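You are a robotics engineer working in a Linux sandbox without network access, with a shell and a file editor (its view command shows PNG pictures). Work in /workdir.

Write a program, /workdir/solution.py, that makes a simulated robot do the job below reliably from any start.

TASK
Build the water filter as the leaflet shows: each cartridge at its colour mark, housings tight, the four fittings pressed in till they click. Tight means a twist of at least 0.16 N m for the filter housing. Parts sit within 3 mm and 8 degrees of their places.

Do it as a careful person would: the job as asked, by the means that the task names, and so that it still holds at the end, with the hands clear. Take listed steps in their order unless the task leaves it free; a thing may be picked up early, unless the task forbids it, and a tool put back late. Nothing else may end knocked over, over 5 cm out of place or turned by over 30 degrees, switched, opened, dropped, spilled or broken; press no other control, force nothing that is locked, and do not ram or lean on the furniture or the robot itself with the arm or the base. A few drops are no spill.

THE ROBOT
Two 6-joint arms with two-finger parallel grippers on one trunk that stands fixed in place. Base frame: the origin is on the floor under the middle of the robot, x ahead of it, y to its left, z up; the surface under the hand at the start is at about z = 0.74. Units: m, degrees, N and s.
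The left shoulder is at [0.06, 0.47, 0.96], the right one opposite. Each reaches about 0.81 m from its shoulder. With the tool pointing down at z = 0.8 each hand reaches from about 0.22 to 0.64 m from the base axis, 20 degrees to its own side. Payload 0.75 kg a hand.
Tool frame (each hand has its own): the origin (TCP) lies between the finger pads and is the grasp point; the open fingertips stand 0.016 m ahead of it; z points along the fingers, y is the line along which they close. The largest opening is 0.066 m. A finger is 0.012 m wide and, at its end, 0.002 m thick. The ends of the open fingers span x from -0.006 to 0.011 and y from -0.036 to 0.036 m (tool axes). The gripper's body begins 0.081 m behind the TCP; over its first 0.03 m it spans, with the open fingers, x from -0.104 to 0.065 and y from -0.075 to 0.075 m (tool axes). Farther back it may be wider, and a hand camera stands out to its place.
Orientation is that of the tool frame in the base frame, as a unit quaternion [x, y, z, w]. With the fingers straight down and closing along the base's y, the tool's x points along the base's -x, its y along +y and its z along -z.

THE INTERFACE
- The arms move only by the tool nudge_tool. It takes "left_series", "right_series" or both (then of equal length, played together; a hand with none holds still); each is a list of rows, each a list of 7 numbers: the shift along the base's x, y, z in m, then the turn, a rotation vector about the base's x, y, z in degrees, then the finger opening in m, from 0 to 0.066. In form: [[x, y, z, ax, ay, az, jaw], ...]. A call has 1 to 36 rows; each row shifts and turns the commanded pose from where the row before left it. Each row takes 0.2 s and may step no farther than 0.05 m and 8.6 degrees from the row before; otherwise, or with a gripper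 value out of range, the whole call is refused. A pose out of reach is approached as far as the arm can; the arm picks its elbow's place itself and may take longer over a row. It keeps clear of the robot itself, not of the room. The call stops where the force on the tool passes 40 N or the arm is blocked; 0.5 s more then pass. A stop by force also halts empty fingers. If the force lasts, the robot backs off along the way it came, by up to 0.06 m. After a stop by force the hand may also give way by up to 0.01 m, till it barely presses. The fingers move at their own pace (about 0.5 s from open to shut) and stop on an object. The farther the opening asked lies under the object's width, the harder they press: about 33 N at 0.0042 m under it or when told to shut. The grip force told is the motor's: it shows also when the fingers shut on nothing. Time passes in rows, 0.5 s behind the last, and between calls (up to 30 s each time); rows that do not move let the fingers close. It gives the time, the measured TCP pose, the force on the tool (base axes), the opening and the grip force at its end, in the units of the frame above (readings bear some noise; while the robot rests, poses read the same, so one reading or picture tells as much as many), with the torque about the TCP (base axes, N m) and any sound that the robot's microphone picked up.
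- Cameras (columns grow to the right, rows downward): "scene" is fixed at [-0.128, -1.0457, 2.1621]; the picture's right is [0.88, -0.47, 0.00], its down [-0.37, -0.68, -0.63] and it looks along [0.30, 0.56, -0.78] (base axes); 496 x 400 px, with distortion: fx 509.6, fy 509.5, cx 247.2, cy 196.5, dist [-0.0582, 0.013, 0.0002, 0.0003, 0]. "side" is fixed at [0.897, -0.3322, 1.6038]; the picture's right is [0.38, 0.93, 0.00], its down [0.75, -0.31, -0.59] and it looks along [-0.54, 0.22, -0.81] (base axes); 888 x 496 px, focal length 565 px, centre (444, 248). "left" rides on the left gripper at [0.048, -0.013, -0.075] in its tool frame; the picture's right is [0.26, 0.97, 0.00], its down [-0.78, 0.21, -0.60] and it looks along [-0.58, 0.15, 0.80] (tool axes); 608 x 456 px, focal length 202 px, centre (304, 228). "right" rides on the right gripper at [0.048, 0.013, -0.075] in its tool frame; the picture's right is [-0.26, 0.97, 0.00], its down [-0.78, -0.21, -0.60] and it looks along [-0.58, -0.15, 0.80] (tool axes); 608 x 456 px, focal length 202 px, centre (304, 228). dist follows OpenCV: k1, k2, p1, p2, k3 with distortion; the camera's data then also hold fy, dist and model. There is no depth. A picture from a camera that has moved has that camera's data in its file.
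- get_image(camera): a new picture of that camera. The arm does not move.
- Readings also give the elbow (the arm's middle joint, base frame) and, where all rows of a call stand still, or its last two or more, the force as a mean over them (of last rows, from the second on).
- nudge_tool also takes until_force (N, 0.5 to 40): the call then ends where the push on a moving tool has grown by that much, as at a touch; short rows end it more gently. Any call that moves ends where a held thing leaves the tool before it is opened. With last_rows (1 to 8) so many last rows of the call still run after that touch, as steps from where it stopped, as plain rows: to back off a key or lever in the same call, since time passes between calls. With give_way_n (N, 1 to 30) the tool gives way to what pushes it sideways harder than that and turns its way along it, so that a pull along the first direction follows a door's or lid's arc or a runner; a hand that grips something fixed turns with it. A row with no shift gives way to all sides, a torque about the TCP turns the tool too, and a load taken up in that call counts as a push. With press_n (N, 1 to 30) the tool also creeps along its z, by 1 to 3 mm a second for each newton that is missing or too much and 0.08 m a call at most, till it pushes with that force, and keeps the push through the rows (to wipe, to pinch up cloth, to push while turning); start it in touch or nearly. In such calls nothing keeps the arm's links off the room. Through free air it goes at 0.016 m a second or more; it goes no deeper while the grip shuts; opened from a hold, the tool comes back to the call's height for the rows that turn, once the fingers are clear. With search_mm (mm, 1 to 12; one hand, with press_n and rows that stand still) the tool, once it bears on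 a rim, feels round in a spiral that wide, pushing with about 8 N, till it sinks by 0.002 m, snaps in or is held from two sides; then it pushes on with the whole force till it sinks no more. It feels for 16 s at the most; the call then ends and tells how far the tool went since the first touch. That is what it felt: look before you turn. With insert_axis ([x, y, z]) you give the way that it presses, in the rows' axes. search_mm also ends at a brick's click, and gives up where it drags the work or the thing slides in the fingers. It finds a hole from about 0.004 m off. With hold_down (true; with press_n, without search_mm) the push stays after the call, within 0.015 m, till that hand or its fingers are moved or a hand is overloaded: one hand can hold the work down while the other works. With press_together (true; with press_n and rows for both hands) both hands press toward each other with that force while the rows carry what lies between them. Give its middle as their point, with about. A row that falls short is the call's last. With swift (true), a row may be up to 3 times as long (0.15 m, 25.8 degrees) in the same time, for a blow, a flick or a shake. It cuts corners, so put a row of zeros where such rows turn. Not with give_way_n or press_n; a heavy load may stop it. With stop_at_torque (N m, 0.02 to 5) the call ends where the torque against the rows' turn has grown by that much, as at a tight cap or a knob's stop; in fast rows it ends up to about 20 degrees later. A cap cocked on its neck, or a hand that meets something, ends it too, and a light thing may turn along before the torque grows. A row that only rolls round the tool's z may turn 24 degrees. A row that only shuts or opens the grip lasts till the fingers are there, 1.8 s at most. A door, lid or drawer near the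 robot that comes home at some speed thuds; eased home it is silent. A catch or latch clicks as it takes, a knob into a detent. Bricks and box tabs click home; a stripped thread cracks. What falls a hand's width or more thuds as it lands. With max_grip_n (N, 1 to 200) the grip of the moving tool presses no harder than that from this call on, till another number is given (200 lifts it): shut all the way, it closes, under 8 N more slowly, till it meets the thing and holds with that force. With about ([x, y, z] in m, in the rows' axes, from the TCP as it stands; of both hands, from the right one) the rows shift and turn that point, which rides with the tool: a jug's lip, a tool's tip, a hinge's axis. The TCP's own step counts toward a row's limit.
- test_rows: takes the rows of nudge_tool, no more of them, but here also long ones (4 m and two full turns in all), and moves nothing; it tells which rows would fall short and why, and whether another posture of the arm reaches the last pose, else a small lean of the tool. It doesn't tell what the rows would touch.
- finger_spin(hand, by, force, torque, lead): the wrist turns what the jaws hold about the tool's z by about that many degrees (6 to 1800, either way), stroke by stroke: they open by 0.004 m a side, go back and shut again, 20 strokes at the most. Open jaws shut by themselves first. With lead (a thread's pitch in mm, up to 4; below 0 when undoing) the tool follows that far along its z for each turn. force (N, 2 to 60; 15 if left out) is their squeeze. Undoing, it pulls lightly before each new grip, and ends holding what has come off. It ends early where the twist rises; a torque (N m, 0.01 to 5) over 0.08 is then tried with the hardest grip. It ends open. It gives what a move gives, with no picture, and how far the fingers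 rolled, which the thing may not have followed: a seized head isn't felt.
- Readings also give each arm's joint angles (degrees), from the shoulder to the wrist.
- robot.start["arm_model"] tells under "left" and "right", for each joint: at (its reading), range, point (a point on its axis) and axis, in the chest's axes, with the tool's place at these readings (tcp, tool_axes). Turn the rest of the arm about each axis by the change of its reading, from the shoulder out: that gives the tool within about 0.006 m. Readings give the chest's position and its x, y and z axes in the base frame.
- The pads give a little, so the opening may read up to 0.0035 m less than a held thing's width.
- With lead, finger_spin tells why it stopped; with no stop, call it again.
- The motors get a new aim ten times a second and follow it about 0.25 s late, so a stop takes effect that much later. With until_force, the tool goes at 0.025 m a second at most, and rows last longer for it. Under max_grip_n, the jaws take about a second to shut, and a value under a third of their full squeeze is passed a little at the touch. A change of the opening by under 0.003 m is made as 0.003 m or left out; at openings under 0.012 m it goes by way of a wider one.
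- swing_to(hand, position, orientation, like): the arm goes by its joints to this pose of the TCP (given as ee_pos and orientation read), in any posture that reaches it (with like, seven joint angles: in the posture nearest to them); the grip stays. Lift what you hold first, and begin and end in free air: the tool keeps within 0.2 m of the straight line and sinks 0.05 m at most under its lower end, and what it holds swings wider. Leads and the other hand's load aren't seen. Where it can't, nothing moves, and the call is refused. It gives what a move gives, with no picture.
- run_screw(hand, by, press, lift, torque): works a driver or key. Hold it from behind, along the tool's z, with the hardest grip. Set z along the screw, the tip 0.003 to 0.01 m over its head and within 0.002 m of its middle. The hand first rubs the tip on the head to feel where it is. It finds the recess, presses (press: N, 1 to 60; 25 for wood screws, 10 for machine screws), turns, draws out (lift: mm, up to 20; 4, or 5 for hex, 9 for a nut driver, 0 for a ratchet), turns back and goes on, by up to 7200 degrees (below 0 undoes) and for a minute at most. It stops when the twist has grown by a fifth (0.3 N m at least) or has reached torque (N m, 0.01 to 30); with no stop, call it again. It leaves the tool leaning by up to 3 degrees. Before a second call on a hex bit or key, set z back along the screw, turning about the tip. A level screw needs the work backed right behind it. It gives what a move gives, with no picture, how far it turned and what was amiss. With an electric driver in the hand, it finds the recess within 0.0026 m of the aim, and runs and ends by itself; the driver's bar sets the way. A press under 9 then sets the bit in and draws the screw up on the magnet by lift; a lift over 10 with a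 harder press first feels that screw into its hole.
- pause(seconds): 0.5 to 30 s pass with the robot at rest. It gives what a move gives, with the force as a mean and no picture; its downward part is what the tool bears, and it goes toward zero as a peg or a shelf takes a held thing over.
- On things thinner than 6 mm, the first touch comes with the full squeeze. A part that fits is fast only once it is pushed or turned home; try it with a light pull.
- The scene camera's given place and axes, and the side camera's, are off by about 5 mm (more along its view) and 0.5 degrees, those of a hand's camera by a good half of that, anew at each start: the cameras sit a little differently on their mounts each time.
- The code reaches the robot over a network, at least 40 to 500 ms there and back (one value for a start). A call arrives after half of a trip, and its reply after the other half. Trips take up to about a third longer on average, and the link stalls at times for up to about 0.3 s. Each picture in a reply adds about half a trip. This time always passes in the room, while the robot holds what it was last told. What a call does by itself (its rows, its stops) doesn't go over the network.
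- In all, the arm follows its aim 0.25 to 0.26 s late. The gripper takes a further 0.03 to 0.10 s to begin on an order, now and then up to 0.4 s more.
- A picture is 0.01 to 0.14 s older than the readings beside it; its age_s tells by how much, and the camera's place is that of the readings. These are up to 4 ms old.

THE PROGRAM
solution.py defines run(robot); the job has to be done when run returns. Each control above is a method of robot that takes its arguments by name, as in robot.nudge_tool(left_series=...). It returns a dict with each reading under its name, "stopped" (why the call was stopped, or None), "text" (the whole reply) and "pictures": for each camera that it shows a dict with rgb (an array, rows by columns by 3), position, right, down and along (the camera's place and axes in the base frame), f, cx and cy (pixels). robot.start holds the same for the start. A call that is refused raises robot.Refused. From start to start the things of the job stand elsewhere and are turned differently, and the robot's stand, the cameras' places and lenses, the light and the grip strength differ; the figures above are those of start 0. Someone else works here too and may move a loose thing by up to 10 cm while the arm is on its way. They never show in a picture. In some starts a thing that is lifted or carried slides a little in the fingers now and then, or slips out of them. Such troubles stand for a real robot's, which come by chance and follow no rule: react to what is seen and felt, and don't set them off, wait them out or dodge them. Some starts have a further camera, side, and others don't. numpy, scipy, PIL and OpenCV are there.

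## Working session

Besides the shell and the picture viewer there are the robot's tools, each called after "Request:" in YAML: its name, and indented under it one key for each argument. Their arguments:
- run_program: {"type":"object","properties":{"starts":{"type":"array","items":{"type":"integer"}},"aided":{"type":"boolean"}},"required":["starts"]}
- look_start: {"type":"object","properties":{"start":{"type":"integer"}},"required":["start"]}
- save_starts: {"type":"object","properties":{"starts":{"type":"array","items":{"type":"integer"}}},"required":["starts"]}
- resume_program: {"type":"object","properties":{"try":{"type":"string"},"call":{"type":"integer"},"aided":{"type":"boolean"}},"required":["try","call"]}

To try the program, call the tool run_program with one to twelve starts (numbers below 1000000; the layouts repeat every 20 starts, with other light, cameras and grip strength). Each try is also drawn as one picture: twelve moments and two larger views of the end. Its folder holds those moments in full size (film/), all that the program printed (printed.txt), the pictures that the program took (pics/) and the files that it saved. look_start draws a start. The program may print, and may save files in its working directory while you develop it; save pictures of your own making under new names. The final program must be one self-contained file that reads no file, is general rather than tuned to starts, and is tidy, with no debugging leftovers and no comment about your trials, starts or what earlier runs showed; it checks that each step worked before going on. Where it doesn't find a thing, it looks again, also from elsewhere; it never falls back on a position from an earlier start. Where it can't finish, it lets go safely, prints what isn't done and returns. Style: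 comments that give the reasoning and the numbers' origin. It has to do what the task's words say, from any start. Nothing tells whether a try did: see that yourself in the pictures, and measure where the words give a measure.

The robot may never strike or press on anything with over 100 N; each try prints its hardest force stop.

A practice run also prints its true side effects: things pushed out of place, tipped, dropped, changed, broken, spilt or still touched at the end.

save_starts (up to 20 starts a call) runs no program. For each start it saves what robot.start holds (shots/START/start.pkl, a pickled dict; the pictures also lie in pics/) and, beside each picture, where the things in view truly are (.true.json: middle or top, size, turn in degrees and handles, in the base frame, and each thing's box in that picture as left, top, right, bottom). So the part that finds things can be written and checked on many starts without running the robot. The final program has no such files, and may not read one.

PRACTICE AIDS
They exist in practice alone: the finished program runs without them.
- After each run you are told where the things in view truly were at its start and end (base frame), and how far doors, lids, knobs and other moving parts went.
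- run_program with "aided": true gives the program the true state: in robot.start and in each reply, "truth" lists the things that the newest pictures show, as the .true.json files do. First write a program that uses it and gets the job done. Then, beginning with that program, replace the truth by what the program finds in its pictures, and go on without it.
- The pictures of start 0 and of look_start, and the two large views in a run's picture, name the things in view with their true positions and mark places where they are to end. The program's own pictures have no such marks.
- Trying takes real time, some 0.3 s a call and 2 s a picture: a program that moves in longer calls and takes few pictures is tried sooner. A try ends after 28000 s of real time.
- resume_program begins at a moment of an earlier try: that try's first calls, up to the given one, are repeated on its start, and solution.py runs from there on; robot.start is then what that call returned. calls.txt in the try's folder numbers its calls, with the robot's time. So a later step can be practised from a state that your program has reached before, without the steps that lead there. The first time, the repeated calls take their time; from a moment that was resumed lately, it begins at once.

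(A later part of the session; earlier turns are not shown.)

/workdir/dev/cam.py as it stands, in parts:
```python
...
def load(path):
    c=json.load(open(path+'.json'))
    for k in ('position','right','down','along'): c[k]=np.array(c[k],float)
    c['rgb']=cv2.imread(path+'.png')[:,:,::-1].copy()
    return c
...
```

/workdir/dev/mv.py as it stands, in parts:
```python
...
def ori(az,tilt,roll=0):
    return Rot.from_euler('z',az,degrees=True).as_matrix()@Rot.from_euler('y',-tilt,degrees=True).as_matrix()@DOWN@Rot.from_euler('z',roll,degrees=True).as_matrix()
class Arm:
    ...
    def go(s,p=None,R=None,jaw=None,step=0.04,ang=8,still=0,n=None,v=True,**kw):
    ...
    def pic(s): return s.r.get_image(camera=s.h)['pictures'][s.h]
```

```bash
cd /workdir; grep -E '^(left|right) t=' runs/003_start0/printed.txt | cut -c1-260; ls runs/003_start0/pics | grep png | tr '\n' ' '; cat > dev/sheet.py <<'E'
import sys
from PIL import Image, ImageDraw
# usage: sheet.py out cols scale files...
out,cols,sc=sys.argv[1],int(sys.argv[2]),float(sys.argv[3]); fs=sys.argv[4:]
ims=[Image.open(f).convert('RGB') for f in fs]
w,h=int(ims[0].width*sc),int(ims[0].height*sc)
W=Image.new('RGB',(w*cols,h*((len(ims)+cols-1)//cols)))
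for i,(im,f) in enumerate(zip(ims,fs)):
    im=im.resize((w,h),Image.LANCZOS); ImageDraw.Draw(im).text((3,3),f.split('/')[-1],fill=(255,255,0))
    W.paste(im,((i%cols)*w,(i//cols)*h))
W.save(out)
E
python3 dev/sheet.py pics/a.png 3 1 $(ls runs/003_start0/pics/*right.png | tail -n +2 | head -12)
```

```text
left t=2.4 cmd [0.35 0.3  1.  ] err mm [ 0.9 -1.5  5.1] deg [-0.8  0.2  0.2] F [4.2, -1.8, 0.3] T [0.01, 0.02, 0.08] w 0.066 0.0 q [30.5, -2.3, 0.0, 103.4, 0.1, 80.1, 30.3] 
left t=3.5 cmd [0.35 0.3  1.  ] err mm [ 0.1 -1.   4.8] deg [-0.7  0.3  0.1] F [4.0, -2.4, 1.4] T [0.05, 0.03, 0.07] w 0.066 0.0 q [30.5, -2.5, 0.0, 103.6, 0.1, 80.1, 30.2] 
left t=4.7 cmd [0.35 0.3  1.  ] err mm [ 0.  -0.9  4.8] deg [-0.7  0.3  0.1] F [3.4, -2.3, -0.2] T [0.06, 0.03, 0.06] w 0.066 0.1 q [30.5, -2.5, 0.0, 103.6, 0.1, 80.1, 30.2] 
left t=5.7 cmd [0.35 0.3  1.  ] err mm [-0.1 -0.8  4.7] deg [-0.7  0.3  0.1] F [2.8, -2.7, 1.1] T [0.05, 0.06, 0.08] w 0.066 0.1 q [30.4, -2.5, 0.0, 103.7, 0.1, 80.1, 30.2] 
right t=8.0 cmd [ 0.3192 -0.24    1.    ] err mm [ 0.2 -1.   1.6] deg [ 0.1  0.2 -0.1] F [1.3, 1.4, 1.0] T [-0.03, 0.01, 0.03] w 0.066 0.1 q [62.1, -18.1, 0.0, 134.6, -58.6, 45.6, 89.6] 
right t=10.7 cmd [ 0.66 -0.24  0.97] err mm [-4.  -2.9 -5.8] deg [-0.2  0.7  0.4] F [-5.8, -3.4, 0.3] T [0.04, -0.02, 0.0] w 0.066 0.1 q [24.4, 30.8, 0.0, 77.1, -26.4, 26.2, 33.8] 
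right t=12.7 cmd [ 0.63 -0.24  1.  ] err mm [  2.8   0.2 -14.5] deg [-0.3  1.   0.5] F [6.4, 3.0, -0.4] T [-0.01, -0.1, 0.04] w 0.066 0.0 q [25.9, 25.9, 0.0, 81.0, -27.1, 28.1, 35.1] 
right t=14.4 cmd [ 0.62 -0.24  0.88] err mm [ 1.6 -2.4  2. ] deg [ 0.6 -0.2 -0.1] F [1.7, 0.9, 1.9] T [-0.05, 0.01, 0.01] w 0.066 0.0 q [26.3, 32.5, 0.0, 92.4, -65.3, 14.3, 76.2] 
right t=16.9 cmd [ 0.59 -0.11  1.  ] err mm [-3.5 -1.6 -9.1] deg [-0.3  0.5  0.5] F [-6.3, -4.2, 0.1] T [-0.04, -0.03, -0.02] w 0.066 0.1 q [41.6, 32.1, 0.0, 69.8, -39.0, 40.3, 53.6] 
right t=18.2 cmd [ 0.66 -0.11  0.97] err mm [-2.6 -3.5 -9.4] deg [-0.5  0.7  0.3] F [-7.0, -5.7, -2.1] T [0.06, -0.02, -0.03] w 0.066 0.0 q [36.6, 46.9, 0.0, 48.8, -31.2, 42.9, 42.3] 
right t=20.1 cmd [ 0.63 -0.11  1.  ] err mm [  1.2   1.8 -20.3] deg [-0.8  1.1  0.7] F [6.9, 5.5, 0.9] T [0.04, 0.01, 0.05] w 0.066 0.0 q [38.6, 41.4, 0.0, 55.2, -32.6, 43.5, 44.6] 
right t=21.9 cmd [ 0.62 -0.11  0.88] err mm [ 1.3 -3.2  0. ] deg [ 0.1 -0.1  0. ] F [0.7, 1.3, 1.4] T [-0.03, 0.01, 0.0] w 0.066 0.0 q [39.0, 44.9, 0.0, 69.2, -50.5, 29.7, 66.9] 
right t=24.5 cmd [0.59 0.02 1.  ] err mm [  5.1 -19.4 -24.2] deg [-0.1 -0.1  0.4] F [-1.4, -1.9, 1.3] T [0.04, -0.05, -0.01] w 0.066 0.0 q [49.2, 63.7, 0.0, 13.8, -33.1, 64.2, 43.9] 
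right t=25.6 cmd [0.66 0.02 0.97] err mm [-65.5 -19.2  -0.3] deg [-0.6  0.5  0.7] F [-2.1, -2.6, 1.3] T [0.06, -0.09, -0.02] w 0.066 0.0 q [49.2, 64.3, 0.0, 13.6, -32.8, 64.4, 43.5] 
right t=27.5 cmd [0.63 0.02 1.  ] err mm [-61.8 -17.2 -15.2] deg [-1.4  0.9  0.6] F [7.8, 10.1, 0.0] T [-0.01, 0.01, 0.0] w 0.066 0.0 q [51.4, 53.8, 0.0, 30.9, -35.8, 60.7, 49.2] 
right t=29.2 cmd [0.62 0.02 0.88] err mm [-60.9 -24.1   7.8] deg [-0.1 -0.1  0.1] F [1.9, 1.1, 1.9] T [-0.04, 0.03, 0.01] w 0.066 0.1 q [51.8, 52.2, 0.0, 53.4, -48.1, 44.3, 69.0] 
right t=31.7 cmd [ 0.5  -0.05  1.  ] err mm [-60.2 -19.   -2.5] deg [-0.8  0.1  0.4] F [3.1, 4.3, -0.6] T [0.02, -0.02, 0.06] w 0.066 0.0 q [58.8, 19.8, 0.0, 88.8, -52.0, 47.9, 77.3] 
right t=33.8 cmd [ 0.42 -0.2   0.86] err mm [-62.  -21.    8.4] deg [-0.5 -0.   0.2] F [2.6, 3.3, -2.7] T [-0.05, 0.01, -0.04] w 0.066 0.0 q [46.1, 8.2, 0.0, 121.7, -21.1, 36.0, 52.4] 
right t=36.0 cmd [ 0.42 -0.1   0.86] err mm [-65.8 -26.7   9.7] deg [-0.3  0.1  0.1] F [-3.1, -4.3, 0.3] T [-0.03, -0.05, -0.02] w 0.066 0.1 q [54.3, 17.7, 0.0, 106.9, -17.4, 40.3, 46.0] 
right t=38.1 cmd [ 0.42 -0.    0.86] err mm [-65.3 -28.    7.1] deg [ 0.2  0.3 -0.2] F [-2.9, -4.9, -0.5] T [0.0, -0.02, -0.05] w 0.066 0.1 q [59.9, 30.3, 0.0, 86.3, -13.1, 46.9, 37.7] 
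right t=40.9 cmd [ 0.5  -0.2   0.86] err mm [-64.1 -21.4   1.8] deg [-0.2  0.3 -0.2] F [4.6, 3.2, -1.6] T [0.0, -0.04, -0.08] w 0.066 0.0 q [33.5, 26.4, 0.0, 91.5, 0.0, 62.4, 33.6] 
right t=42.8 cmd [ 0.5  -0.13  0.87] err mm [-68.8 -23.    8.1] deg [-0.1  0.2  0.3] F [-4.9, -3.3, -0.1] T [0.02, 0.04, 0.08] w 0.066 0.1 q [40.5, 31.7, 0.0, 79.0, 0.1, 69.5, 40.0] 
right t=45.5 cmd [ 0.36 -0.14  0.83] err mm [-62.2 -20.5   9. ] deg [-0.   0.1  0. ] F [0.4, 2.3, -1.2] T [0.0, 0.01, 0.05] w 0.066 0.2 q [68.9, 14.7, 0.0, 129.3, -70.9, 35.9, 119.8] 
right t=47.6 cmd [ 0.36 -0.04  0.83] err mm [-63.1 -28.2   7.9] deg [-0.4 -0.4  0.2] F [-0.6, -3.8, 0.9] T [0.01, 0.0, -0.03] w 0.066 0.0 q [74.0, 26.2, 0.0, 108.9, -59.4, 42.9, 109.2] 
000_left.png 000_right.png 000_scene.png 000_side.png 008_right.png 012_right.png 016_right.png 019_right.png 023_right.png 027_right.png 031_right.png 033_right.png 035_right.png 038_right.png 040_right.png 042_right.png 045_right.png 
```

View /workdir/pics/a.png

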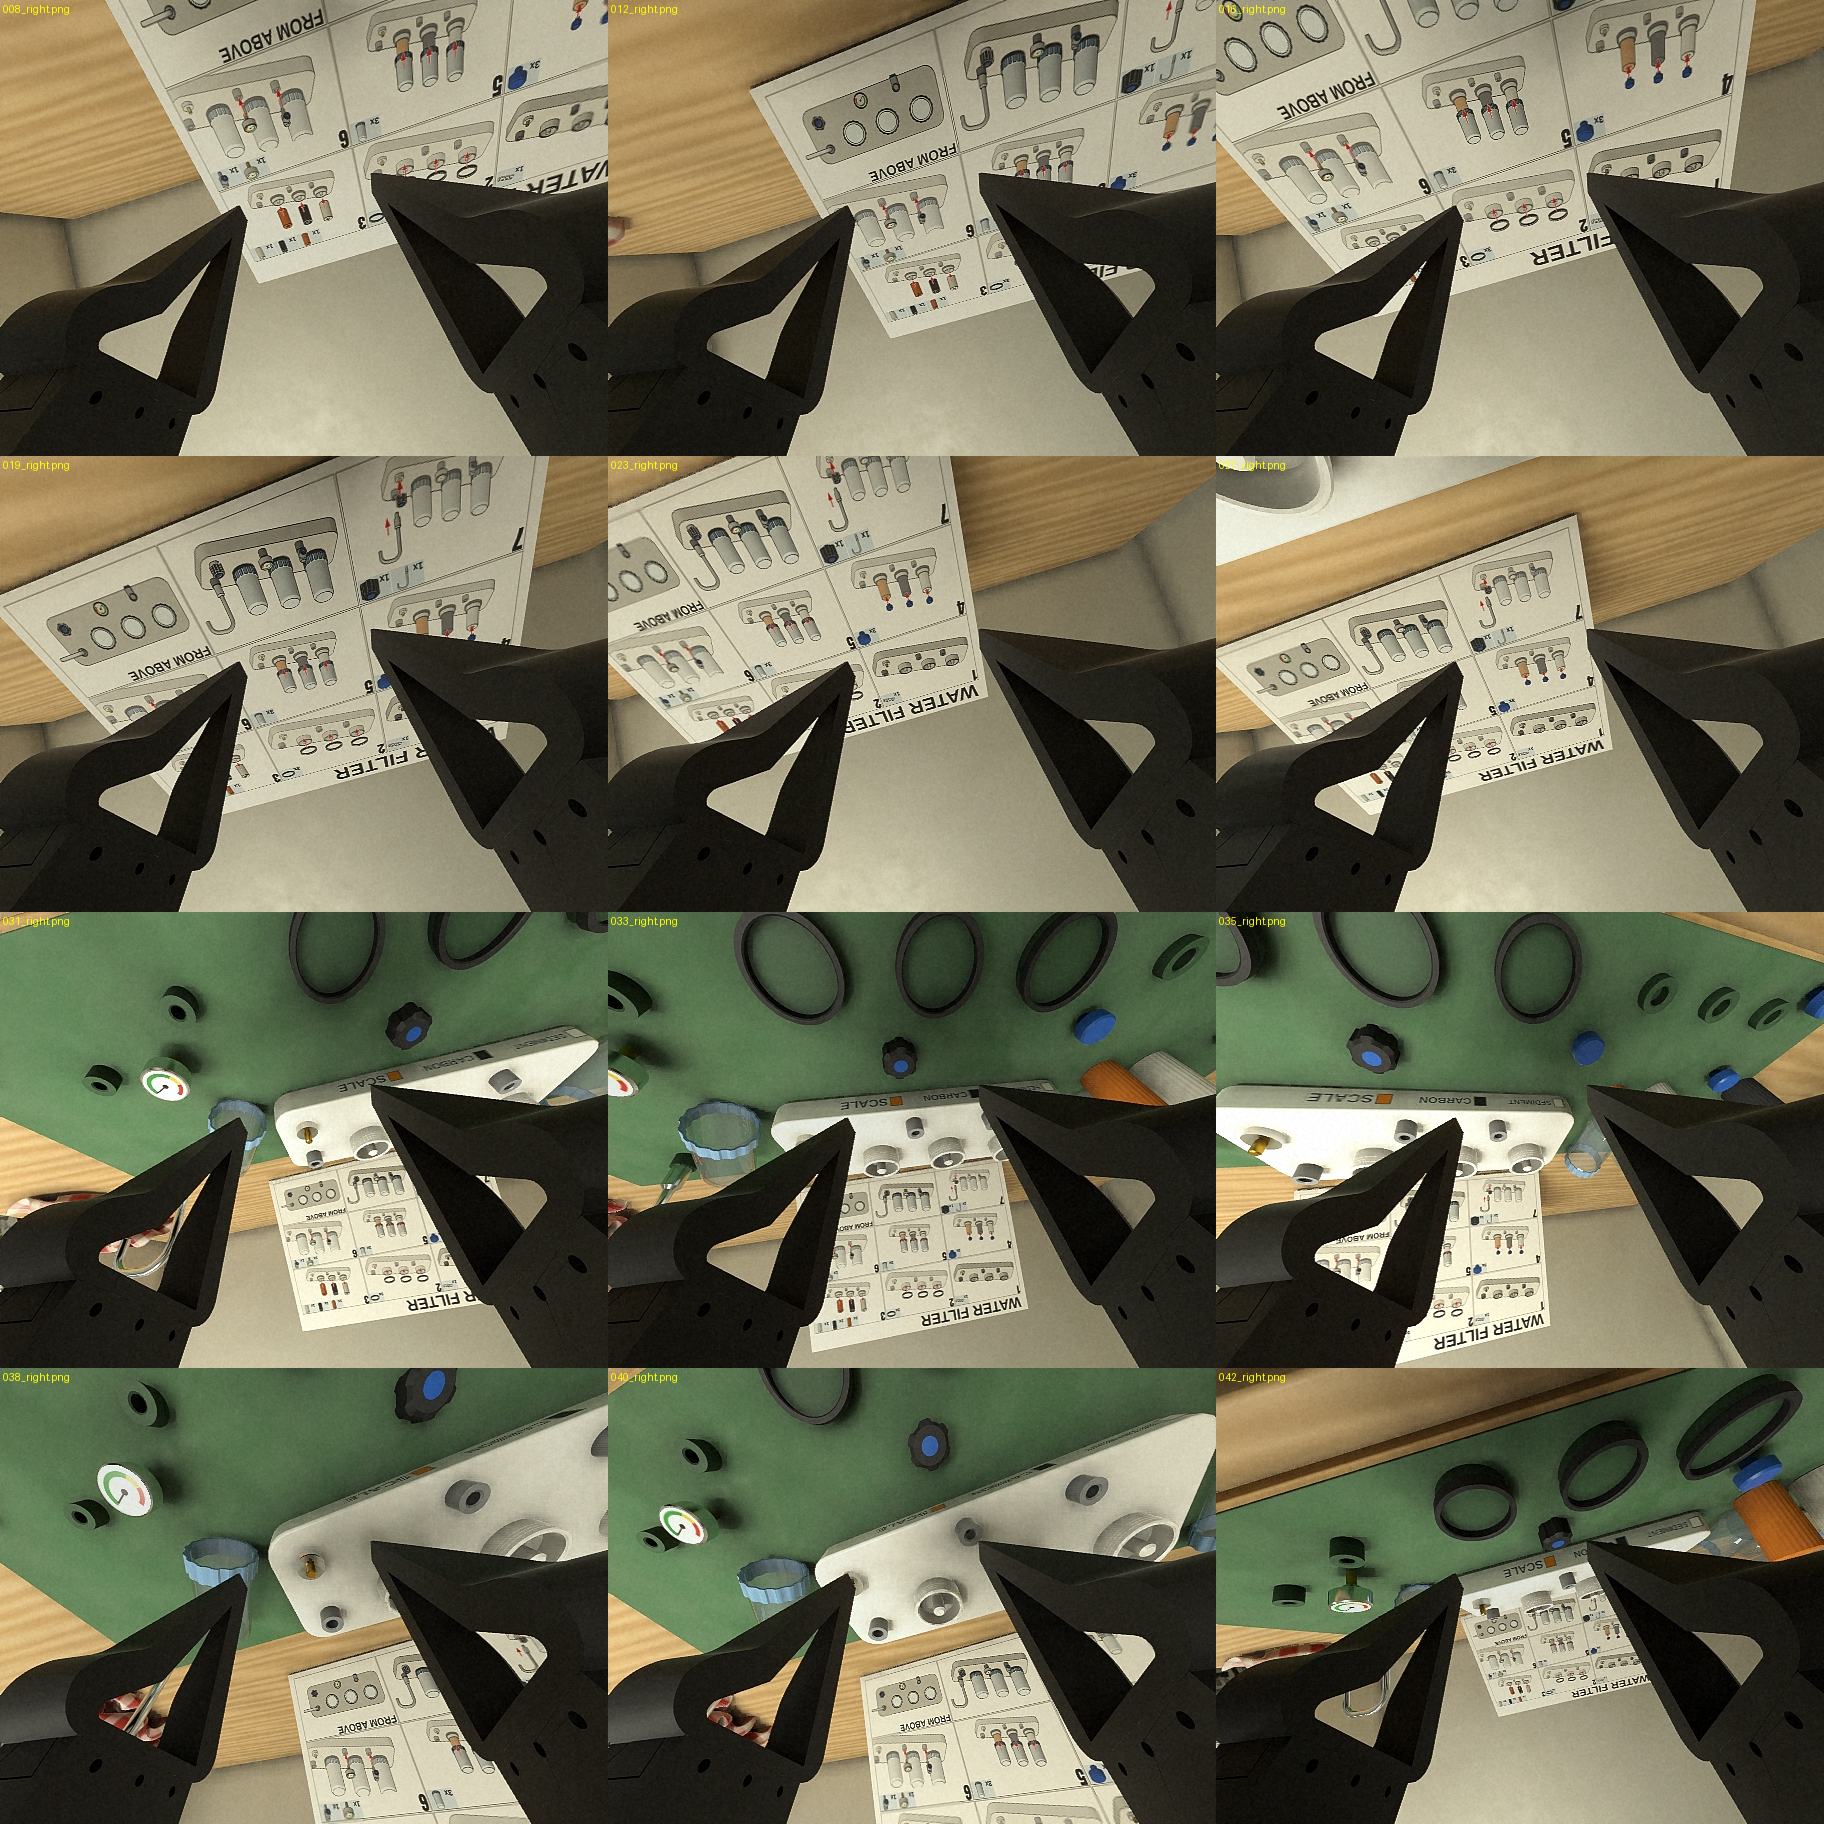

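```bash
cd /workdir; python3 -c "
from PIL import Image
d='runs/003_start0/pics/'
def c(f,box,s): 
    im=Image.open(d+f).crop(box).rotate(180); return im.resize((int(im.width*s),int(im.height*s)),Image.BICUBIC)
W=Image.new('RGB',(1700,1100))
W.paste(c('012_right.png',(180,0,520,190),3),(0,0))
W.paste(c('016_right.png',(0,0,220,230),3),(1030,0))
W.paste(c('019_right.png',(330,0,540,170),3),(0,580))
W.paste(c('008_right.png',(160,30,360,260),2.2),(640,580))
W.paste(c('016_right.png',(190,130,400,260),2.9),(1090,700))
W.save('pics/a.png')"
```

```text
(no output)
```

View /workdir/pics/a.png

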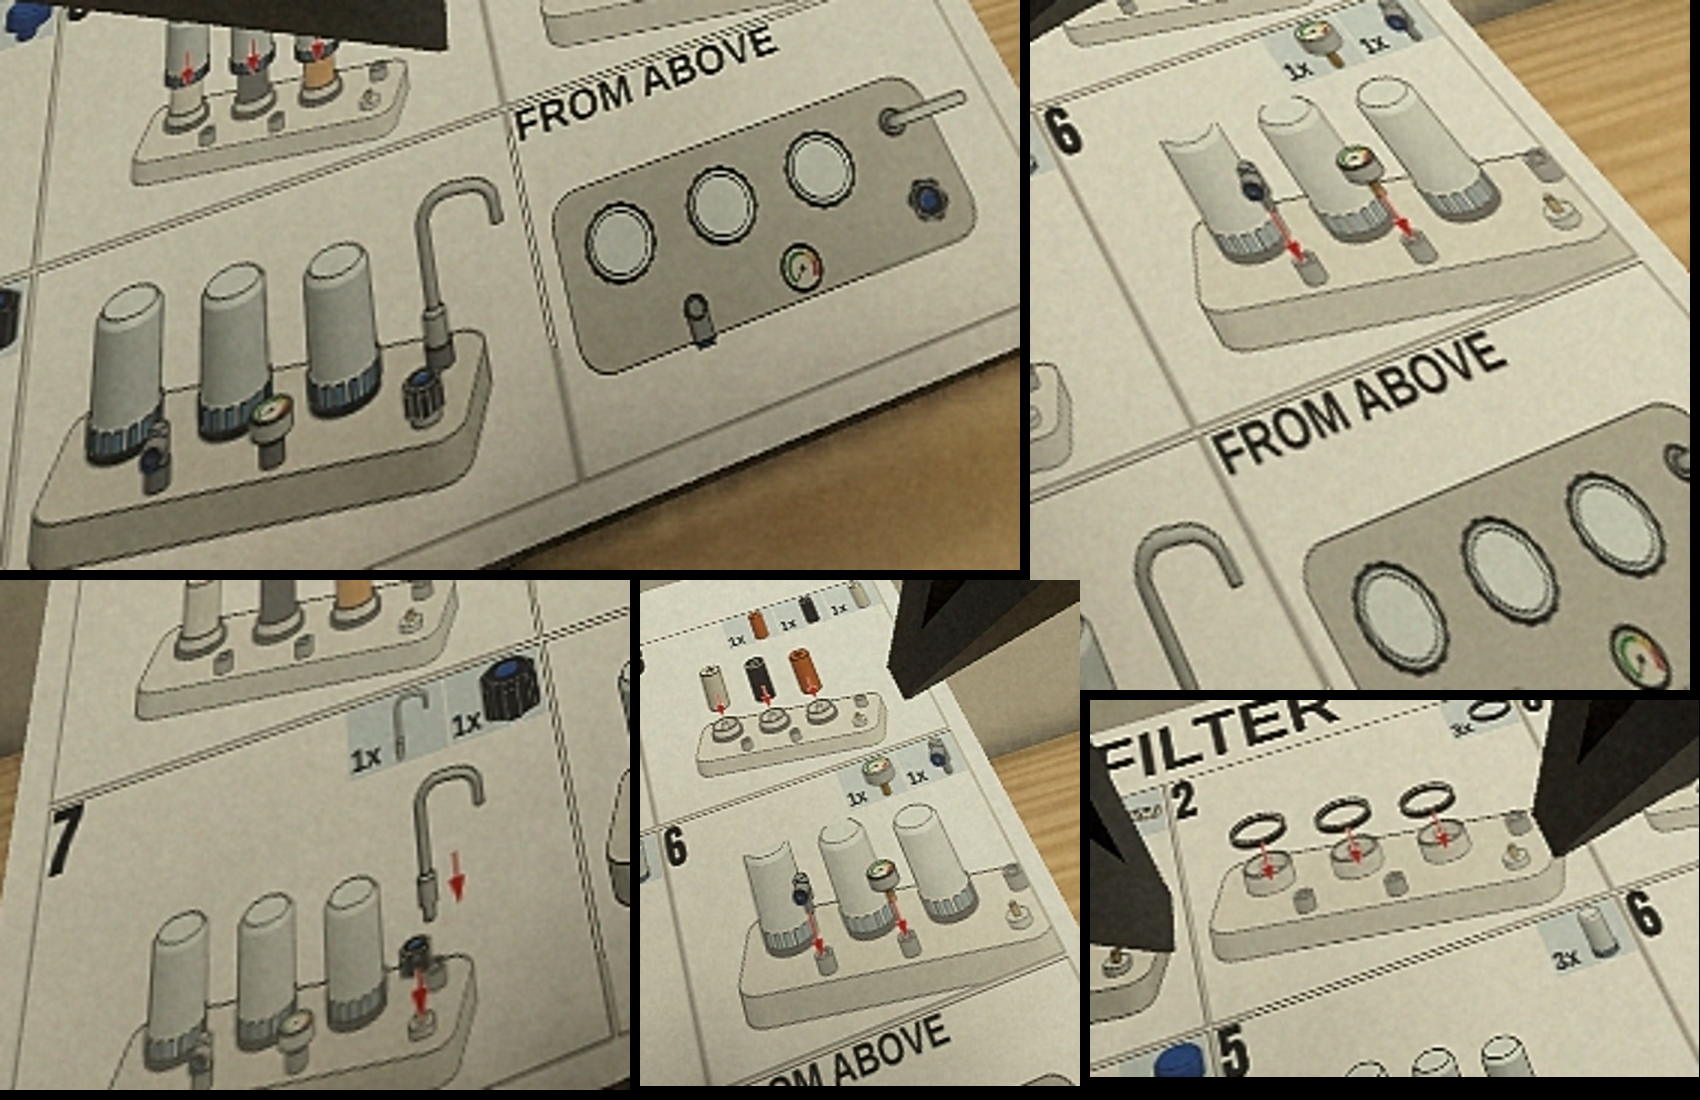

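```bash
cd /workdir; python3 -c "
import pickle,numpy as np
from scipy.spatial.transform import Rotation as Rot
np.set_printoptions(precision=4,suppress=True,linewidth=200)
for s in range(0,20,2):
    st=pickle.load(open(f'shots/{s}/start.pkl','rb'))
    o=[]
    for h in ('left','right'):
        c=st['pictures'][h]; R=Rot.from_quat(st[h+'_orientation']).as_matrix()
        o+=[R.T@(c['position']-st[h+'_ee_pos']),R.T@c['along'],c['f'],c['cx'],c['cy'],c.get('dist')]
    print(s,*o,[(st['pictures'][k]['f'],st['pictures'][k].get('dist') is not None) for k in ('scene','side')])
"
```

```text
0 [ 0.0483 -0.0134 -0.0738] [-0.5766  0.1559  0.802 ] 202.5 304.0 228.0 None [ 0.0487  0.0129 -0.0744] [-0.5782 -0.1504  0.8019] 202.5 304.0 228.0 None [(509.6, True), (564.8, False)]
2 [ 0.0476 -0.0129 -0.074 ] [-0.5786  0.1532  0.8011] 202.5 304.0 228.0 None [ 0.0482  0.0127 -0.0746] [-0.5776 -0.1527  0.8019] 202.5 304.0 228.0 None [(428.1, True), (420.7, False)]
4 [ 0.0475 -0.0129 -0.0738] [-0.5726  0.1555  0.805 ] 202.5 304.0 228.0 None [ 0.0486  0.0125 -0.0747] [-0.5748 -0.1497  0.8046] 202.5 304.0 228.0 None [(365.7, True), (681.4, False)]
6 [ 0.0473 -0.0123 -0.0738] [-0.5765  0.1517  0.8029] 202.5 304.0 228.0 None [ 0.0482  0.0123 -0.0747] [-0.576  -0.1528  0.8031] 202.5 304.0 228.0 None [(343.4, True), (544.7, False)]
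8 [ 0.0486 -0.013  -0.0736] [-0.5754  0.1541  0.8032] 202.5 304.0 228.0 None [ 0.0485  0.0132 -0.0747] [-0.5766 -0.1527  0.8026] 202.5 304.0 228.0 None [(509.6, True), (514.1, False)]
10 [ 0.0482 -0.0121 -0.0735] [-0.5762  0.1522  0.803 ] 202.5 304.0 228.0 None [ 0.0477  0.0127 -0.0749] [-0.5758 -0.155   0.8028] 202.5 304.0 228.0 None [(509.6, True), (624.1, False)]
12 [ 0.0488 -0.0121 -0.0734] [-0.5752  0.1524  0.8036] 202.5 304.0 228.0 None [ 0.0479  0.0129 -0.0749] [-0.5751 -0.1534  0.8036] 202.5 304.0 228.0 None [(509.6, True), (625.7, False)]
14 [ 0.0484 -0.0135 -0.0738] [-0.5783  0.1509  0.8017] 202.5 304.0 228.0 None [ 0.0485  0.0128 -0.0745] [-0.5777 -0.1521  0.8019] 202.5 304.0 228.0 None [(415.5, True), (681.4, False)]
16 [ 0.0476 -0.0127 -0.074 ] [-0.5753  0.1543  0.8033] 202.5 304.0 228.0 None [ 0.0483  0.0126 -0.0745] [-0.575  -0.1526  0.8038] 202.5 304.0 228.0 None [(347.3, True), (525.0, False)]
18 [ 0.0477 -0.0124 -0.0737] [-0.5761  0.1552  0.8025] 202.5 304.0 228.0 None [ 0.0484  0.0126 -0.0747] [-0.5767 -0.1508  0.8029] 202.5 304.0 228.0 None [(412.1, True), (644.3, False)]
```

Request:
save_starts:
  starts: [1020,1021,1022,1023,1024,1025,1026,1027,1028,1029,1030,1031,1032,1033,1034,1035,1036,1037,1038,1039]

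```text
shots/1020: start.pkl, pics/000_scene.true.json, pics/000_right.true.json, pics/000_left.true.json, pics/000_side.true.json
shots/1021: start.pkl, pics/000_scene.true.json, pics/000_right.true.json, pics/000_left.true.json, pics/000_side.true.json
shots/1022: start.pkl, pics/000_scene.true.json, pics/000_right.true.json, pics/000_left.true.json, pics/000_side.true.json
shots/1023: start.pkl, pics/000_scene.true.json, pics/000_right.true.json, pics/000_left.true.json, pics/000_side.true.json
shots/1024: start.pkl, pics/000_scene.true.json, pics/000_right.true.json, pics/000_left.true.json, pics/000_side.true.json
shots/1025: start.pkl, pics/000_scene.true.json, pics/000_right.true.json, pics/000_left.true.json, pics/000_side.true.json
shots/1026: start.pkl, pics/000_scene.true.json, pics/000_right.true.json, pics/000_left.true.json, pics/000_side.true.json
shots/1027: start.pkl, pics/000_scene.true.json, pics/000_right.true.json, pics/000_left.true.json, pics/000_side.true.json
shots/1028: start.pkl, pics/000_scene.true.json, pics/000_right.true.json, pics/000_left.true.json, pics/000_side.true.json
shots/1029: start.pkl, pics/000_scene.true.json, pics/000_right.true.json, pics/000_left.true.json, pics/000_side.true.json
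shots/1030: start.pkl, pics/000_scene.true.json, pics/000_right.true.json, pics/000_left.true.json, pics/000_side.true.json
shots/1031: start.pkl, pics/000_scene.true.json, pics/000_right.true.json, pics/000_left.true.json, pics/000_side.true.json
shots/1032: start.pkl, pics/000_scene.true.json, pics/000_right.true.json, pics/000_left.true.json, pics/000_side.true.json
shots/1033: start.pkl, pics/000_scene.true.json, pics/000_right.true.json, pics/000_left.true.json, pics/000_side.true.json
shots/1034: start.pkl, pics/000_scene.true.json, pics/000_right.true.json, pics/000_left.true.json, pics/000_side.true.json
shots/1035: start.pkl, pics/000_scene.true.json, pics/000_right.true.json, pics/000_left.true.json, pics/000_side.true.json
shots/1036: start.pkl, pics/000_scene.true.json, pics/000_right.true.json, pics/000_left.true.json, pics/000_side.true.json
shots/1037: start.pkl, pics/000_scene.true.json, pics/000_right.true.json, pics/000_left.true.json, pics/000_side.true.json
shots/1038: start.pkl, pics/000_scene.true.json, pics/000_right.true.json, pics/000_left.true.json, pics/000_side.true.json
shots/1039: start.pkl, pics/000_scene.true.json, pics/000_right.true.json, pics/000_left.true.json, pics/000_side.true.json
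```

```bash
cd /workdir; python3 -c "
import pickle,json,numpy as np
for s in range(0,20):
    a=json.load(open(f'shots/{s}/pics/000_side.true.json'))['things']; b=json.load(open(f'shots/{s+1020}/pics/000_side.true.json'))['things']
    A={(o['name'],tuple(o['centre'])) for o in a};B={(o['name'],tuple(o['centre'])) for o in b}
    s0=pickle.load(open(f'shots/{s}/start.pkl','rb'));s1=pickle.load(open(f'shots/{s+1020}/start.pkl','rb'))
    print(s,len(A),len(B),len(A&B),s1['left_ee_pos'],s0['pictures']['scene']['position'],s1['pictures']['scene']['position'],s1['pictures']['side']['position'])
" | head -8; python3 dev/sheet.py pics/a.png 4 0.75 shots/{1020,1021,1022,1023,1024,1025,1026,1027,1028,1029,1030,1031,1032,1033,1034,1035}/pics/000_left.png
```

```text
0 16 16 16 [0.3522, 0.0056, 0.9693] [-0.128  -1.0457  2.1621] [ 0.5942 -0.7286  1.4902] [-0.1037 -1.0294  2.1844]
1 16 16 16 [0.3148, 0.1618, 1.0654] [ 0.0267 -0.6613  1.9971] [0.7227 0.6397 1.6633] [ 0.2669 -0.7136  1.5252]
2 16 16 15 [0.3233, 0.1452, 1.0606] [ 0.861  -0.0815  1.6888] [ 0.9209 -0.4189  1.4345] [-0.5241 -0.779   2.0344]
3 16 16 14 [0.349, 0.0517, 1.0242] [ 0.3399 -0.768   1.4951] [ 0.8767 -0.7188  1.4204] [-0.1803 -1.0201  2.1172]
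4 16 16 16 [0.3707, 0.1938, 1.0214] [0.5988 0.5988 1.6168] [ 0.659  -0.4804  1.5738] [ 0.0306 -1.0146  2.1185]
5 16 16 15 [0.3384, 0.1014, 0.9722] [0.6008 0.5846 1.5857] [ 0.1801 -0.705   1.3969] [ 0.9226 -0.8957  1.5296]
6 16 16 16 [0.3154, 0.161, 1.0407] [0.3255 0.6941 1.5421] [0.7944 0.5465 1.5662] [-0.1063 -0.5933  1.8185]
7 16 16 16 [0.3579, 0.2168, 1.0285] [-0.2501 -0.3214  1.3952] [ 0.8258 -0.3221  1.553 ] [-0.4214 -0.7465  2.08  ]
```

View /workdir/pics/a.png

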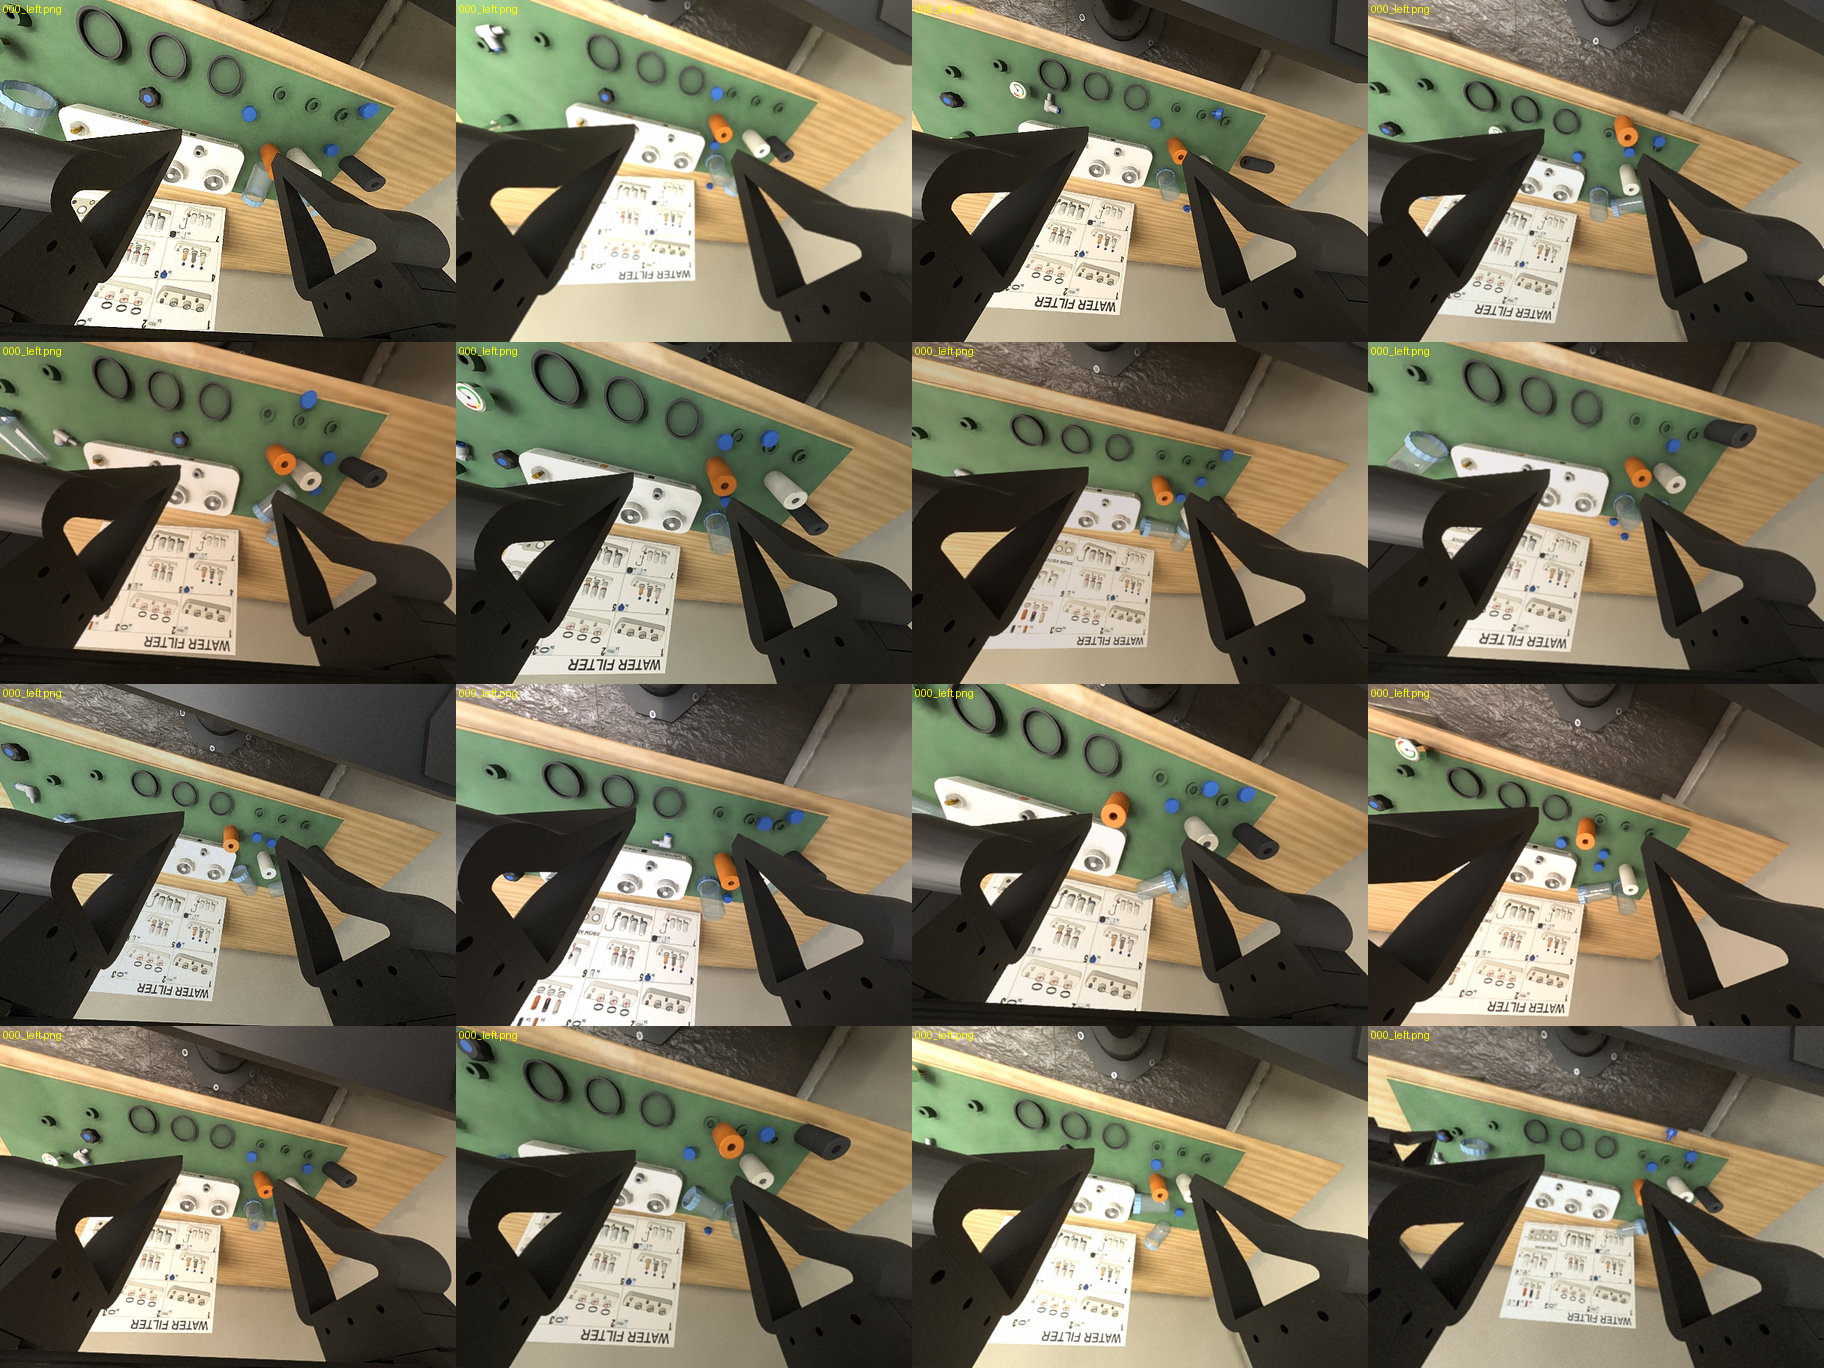

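```bash
cd /workdir; cat > dev/kin.py <<'E'
import numpy as np
from scipy.spatial.transform import Rotation as Rot
rad=np.radians
def rx(a): c,s=np.cos(a),np.sin(a); return np.array([[1,0,0],[0,c,-s],[0,s,c]])
def ry(a): c,s=np.cos(a),np.sin(a); return np.array([[c,0,s],[0,1,0],[-s,0,c]])
def rz(a): c,s=np.cos(a),np.sin(a); return np.array([[c,-s,0],[s,c,0],[0,0,1]])
UP=np.array([0.06,0,0.3]); L2=0.3; L3=0.1998
SH={'left':np.array([0.06,0.47,0.96]),'right':np.array([0.06,-0.47,0.96])}
SG={'left':np.array([-1,1,1,-1,1,-1.]),'right':np.ones(6)}
def qread(r,h): return rad(np.array(r[h+'_joint angles'])[[0,1,3,4,5,6]])*SG[h]
def fk(h,q,full=False):
    R0=rz(q[0]);R1=R0@ry(q[1]);e=SH[h]+R1@UP;R2=R1@ry(q[2]);w=e+R2[:,2]*L2
    R3=R2@rz(q[3]);R4=R3@ry(q[4]);R=R4@rz(q[5]);p=w+R[:,2]*L3
    if full: return p,R,np.array([R0[:,2],R0[:,1],R0[:,1],R2[:,2],R3[:,1],R[:,2]]),np.array([SH[h],SH[h],e,w,w,w])
    return p,R
def jac(h,q):
    p,R,A,O=fk(h,q,True); return np.vstack([np.cross(A,p-O).T,A.T])
def ik(h,p,R,near=None):
    w=p-R[:,2]*L3-SH[h]; a=np.arctan2(w[1],w[0]); r=np.hypot(w[0],w[1]); d=np.linalg.norm(w); L1=np.linalg.norm(UP); b=np.arctan2(UP[0],UP[2])
    if d>L1+L2: return None
    q1=np.arctan2(r,w[2])-np.arccos((L1*L1+d*d-L2*L2)/(2*L1*d))-b
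    q2=np.pi-np.arccos((L1*L1+L2*L2-d*d)/(2*L1*L2))+b
    M=(rz(a)@ry(q1+q2)).T@R
    q4=np.arccos(np.clip(M[2,2],-1,1));q3=np.arctan2(M[1,2],M[0,2]);q5=np.arctan2(M[2,1],-M[2,0])
    q=np.array([a,q1,q2,q3,q4,q5])
    if near is not None:
        q2_=q+np.array([0,0,0,np.pi,-2*q4,np.pi]); w=lambda x:near+(x-near+np.pi)%(2*np.pi)-np.pi
        q=min((w(q),w(q2_)),key=lambda x:np.abs(x-near).sum())
    return q
E
cat > dev/rec.py <<'E'
import pickle,time
class Rec:
    """Wraps the robot and records every call."""
    def __init__(s,robot): s._r=robot; s.start=robot.start; s.Refused=robot.Refused; s.f=open('rec.pkl','wb'); s._d('start',{},robot.start,0)
    def _d(s,n,kw,r,dt):
        r2=dict(r); r2['pictures']={k:{a:b for a,b in v.items() if a!='rgb'} for k,v in r.get('pictures',{}).items()}
        pickle.dump((n,kw,r2,dt),s.f); s.f.flush()
    def __getattr__(s,n):
        def call(**kw):
            t=time.time()
            try: r=getattr(s._r,n)(**kw)
            except s._r.Refused as e:
                s._d(n,kw,{'refused':str(e)},0); raise
            s._d(n,kw,r,time.time()-t); return r
        return call
def read(d):
    out=[];f=open(d+'/rec.pkl','rb')
    while True:
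        try: out.append(pickle.load(f))
        except EOFError: return out
E
cat > solution.py <<'E'
import sys,time; sys.path.insert(0,'/workdir/dev')
from mv import *
from kin import *
from rec import Rec
def run(robot):
    robot=Rec(robot); so=sys.stdout; sys.stdout=open('log.txt','w'); t0=time.time()
    A={h:Arm(robot,h) for h in ('left','right')}
    se=[o['centre'] for o in robot.start['truth'] if o['name']=='housing seal']
    M=np.mean(se,0)+[0.16,0,0]
    rng=np.random.default_rng(int(robot.start['pictures']['scene']['age_s']*1000))
    park={'left':[0.3,0.47,1.05],'right':[0.3,-0.47,1.05]}
    for h in A: A[h].go(park[h],ori(0,0))
    for h in A:
        a=A[h]; sg=1 if h=='right' else -1
        a.go([0.36,M[1]-sg*0.15,1.0],ori(sg*20,0))
        for j in (0.066,0.045,0.025,0.0):
            a.go(jaw=j,still=3); a.pic()
        a.go(jaw=0.066)
        n=0
        while n<22:
            tilt=rng.uniform(0,45); roll=rng.choice([0,0,0,rng.uniform(-90,90),sg*-150])
            p=np.array([M[0]+rng.uniform(-0.12,0.07),M[1]+rng.uniform(-0.2,0.2),rng.uniform(0.875,0.97)])
            if p[1]<M[1]-0.1: p[2]=max(p[2],0.92)
            az=np.degrees(np.arctan2(*(p-SH[h])[1::-1]))+rng.uniform(-25,25)
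            R=ori(az,tilt,roll)
            if min((p+R@[x,y,-0.081])[2] for x in (-0.104,0.065) for y in (-.075,.075))<0.90: continue
            q=qread(a.last,h); ok=True; rv=Rot.from_matrix(R@a.R.T).as_rotvec()
            for f in np.linspace(0,1,20):
                q=ik(h,a.p+f*(p-a.p),Rot.from_rotvec(rv*f).as_matrix()@a.R,q)
                if q is None or q[2]<rad(30) or q[4]<rad(15) or abs(q[5])>rad(165) or q[1]>rad(66): ok=False;break
            if not ok: continue
            a.go(p,R,still=2); a.pic(); n+=1
        # small steps
        p=np.array([0.5,SH[h][1]+sg*0.38,0.95]); a.go(p,ori(sg*40,35))
        for ax in (2,0,1):
            for d in (1,1,1,1,1,-1,-1,-1,-1,-1,-1,1):
                a.go(a.p+np.eye(3)[ax]*0.004*d)
        robot.pause(seconds=2);robot.pause(seconds=2)
        a.go(park[h],ori(0,0))
    sys.stdout=so; print('real',time.time()-t0)
E
python3 -c "
import sys;sys.path.insert(0,'dev')
from kin import *
import pickle
for s in range(3):
  st=pickle.load(open(f'shots/{s}/start.pkl','rb'))
  for h in SH:
    q=qread(st,h);p,R=fk(h,q);print((p-st[h+'_ee_pos']).round(4),(Rot.from_matrix(R)*Rot.from_quat(st[h+'_orientation']).inv()).as_rotvec(degrees=True).round(2),np.abs(ik(h,p,R)-q).max())
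"
```

```text
[-0.0002 -0.     -0.0004] [0.09 0.06 0.04] 2.3314683517128287e-15
[ 0.0001  0.     -0.0005] [-0.02  0.06  0.09] 2.220446049250313e-16
[ 0.0001 -0.0005 -0.0003] [-0.03  0.02 -0.08] 1.1102230246251565e-15
[ 0.0002  0.0003 -0.0004] [ 0.04  0.05 -0.07] 2.220446049250313e-16
[ 0.     -0.0001 -0.    ] [ 0.04  0.09 -0.09] 2.220446049250313e-16
[ 0.0005  0.0002 -0.    ] [ 0.1   0.06 -0.07] 6.661338147750939e-16
```

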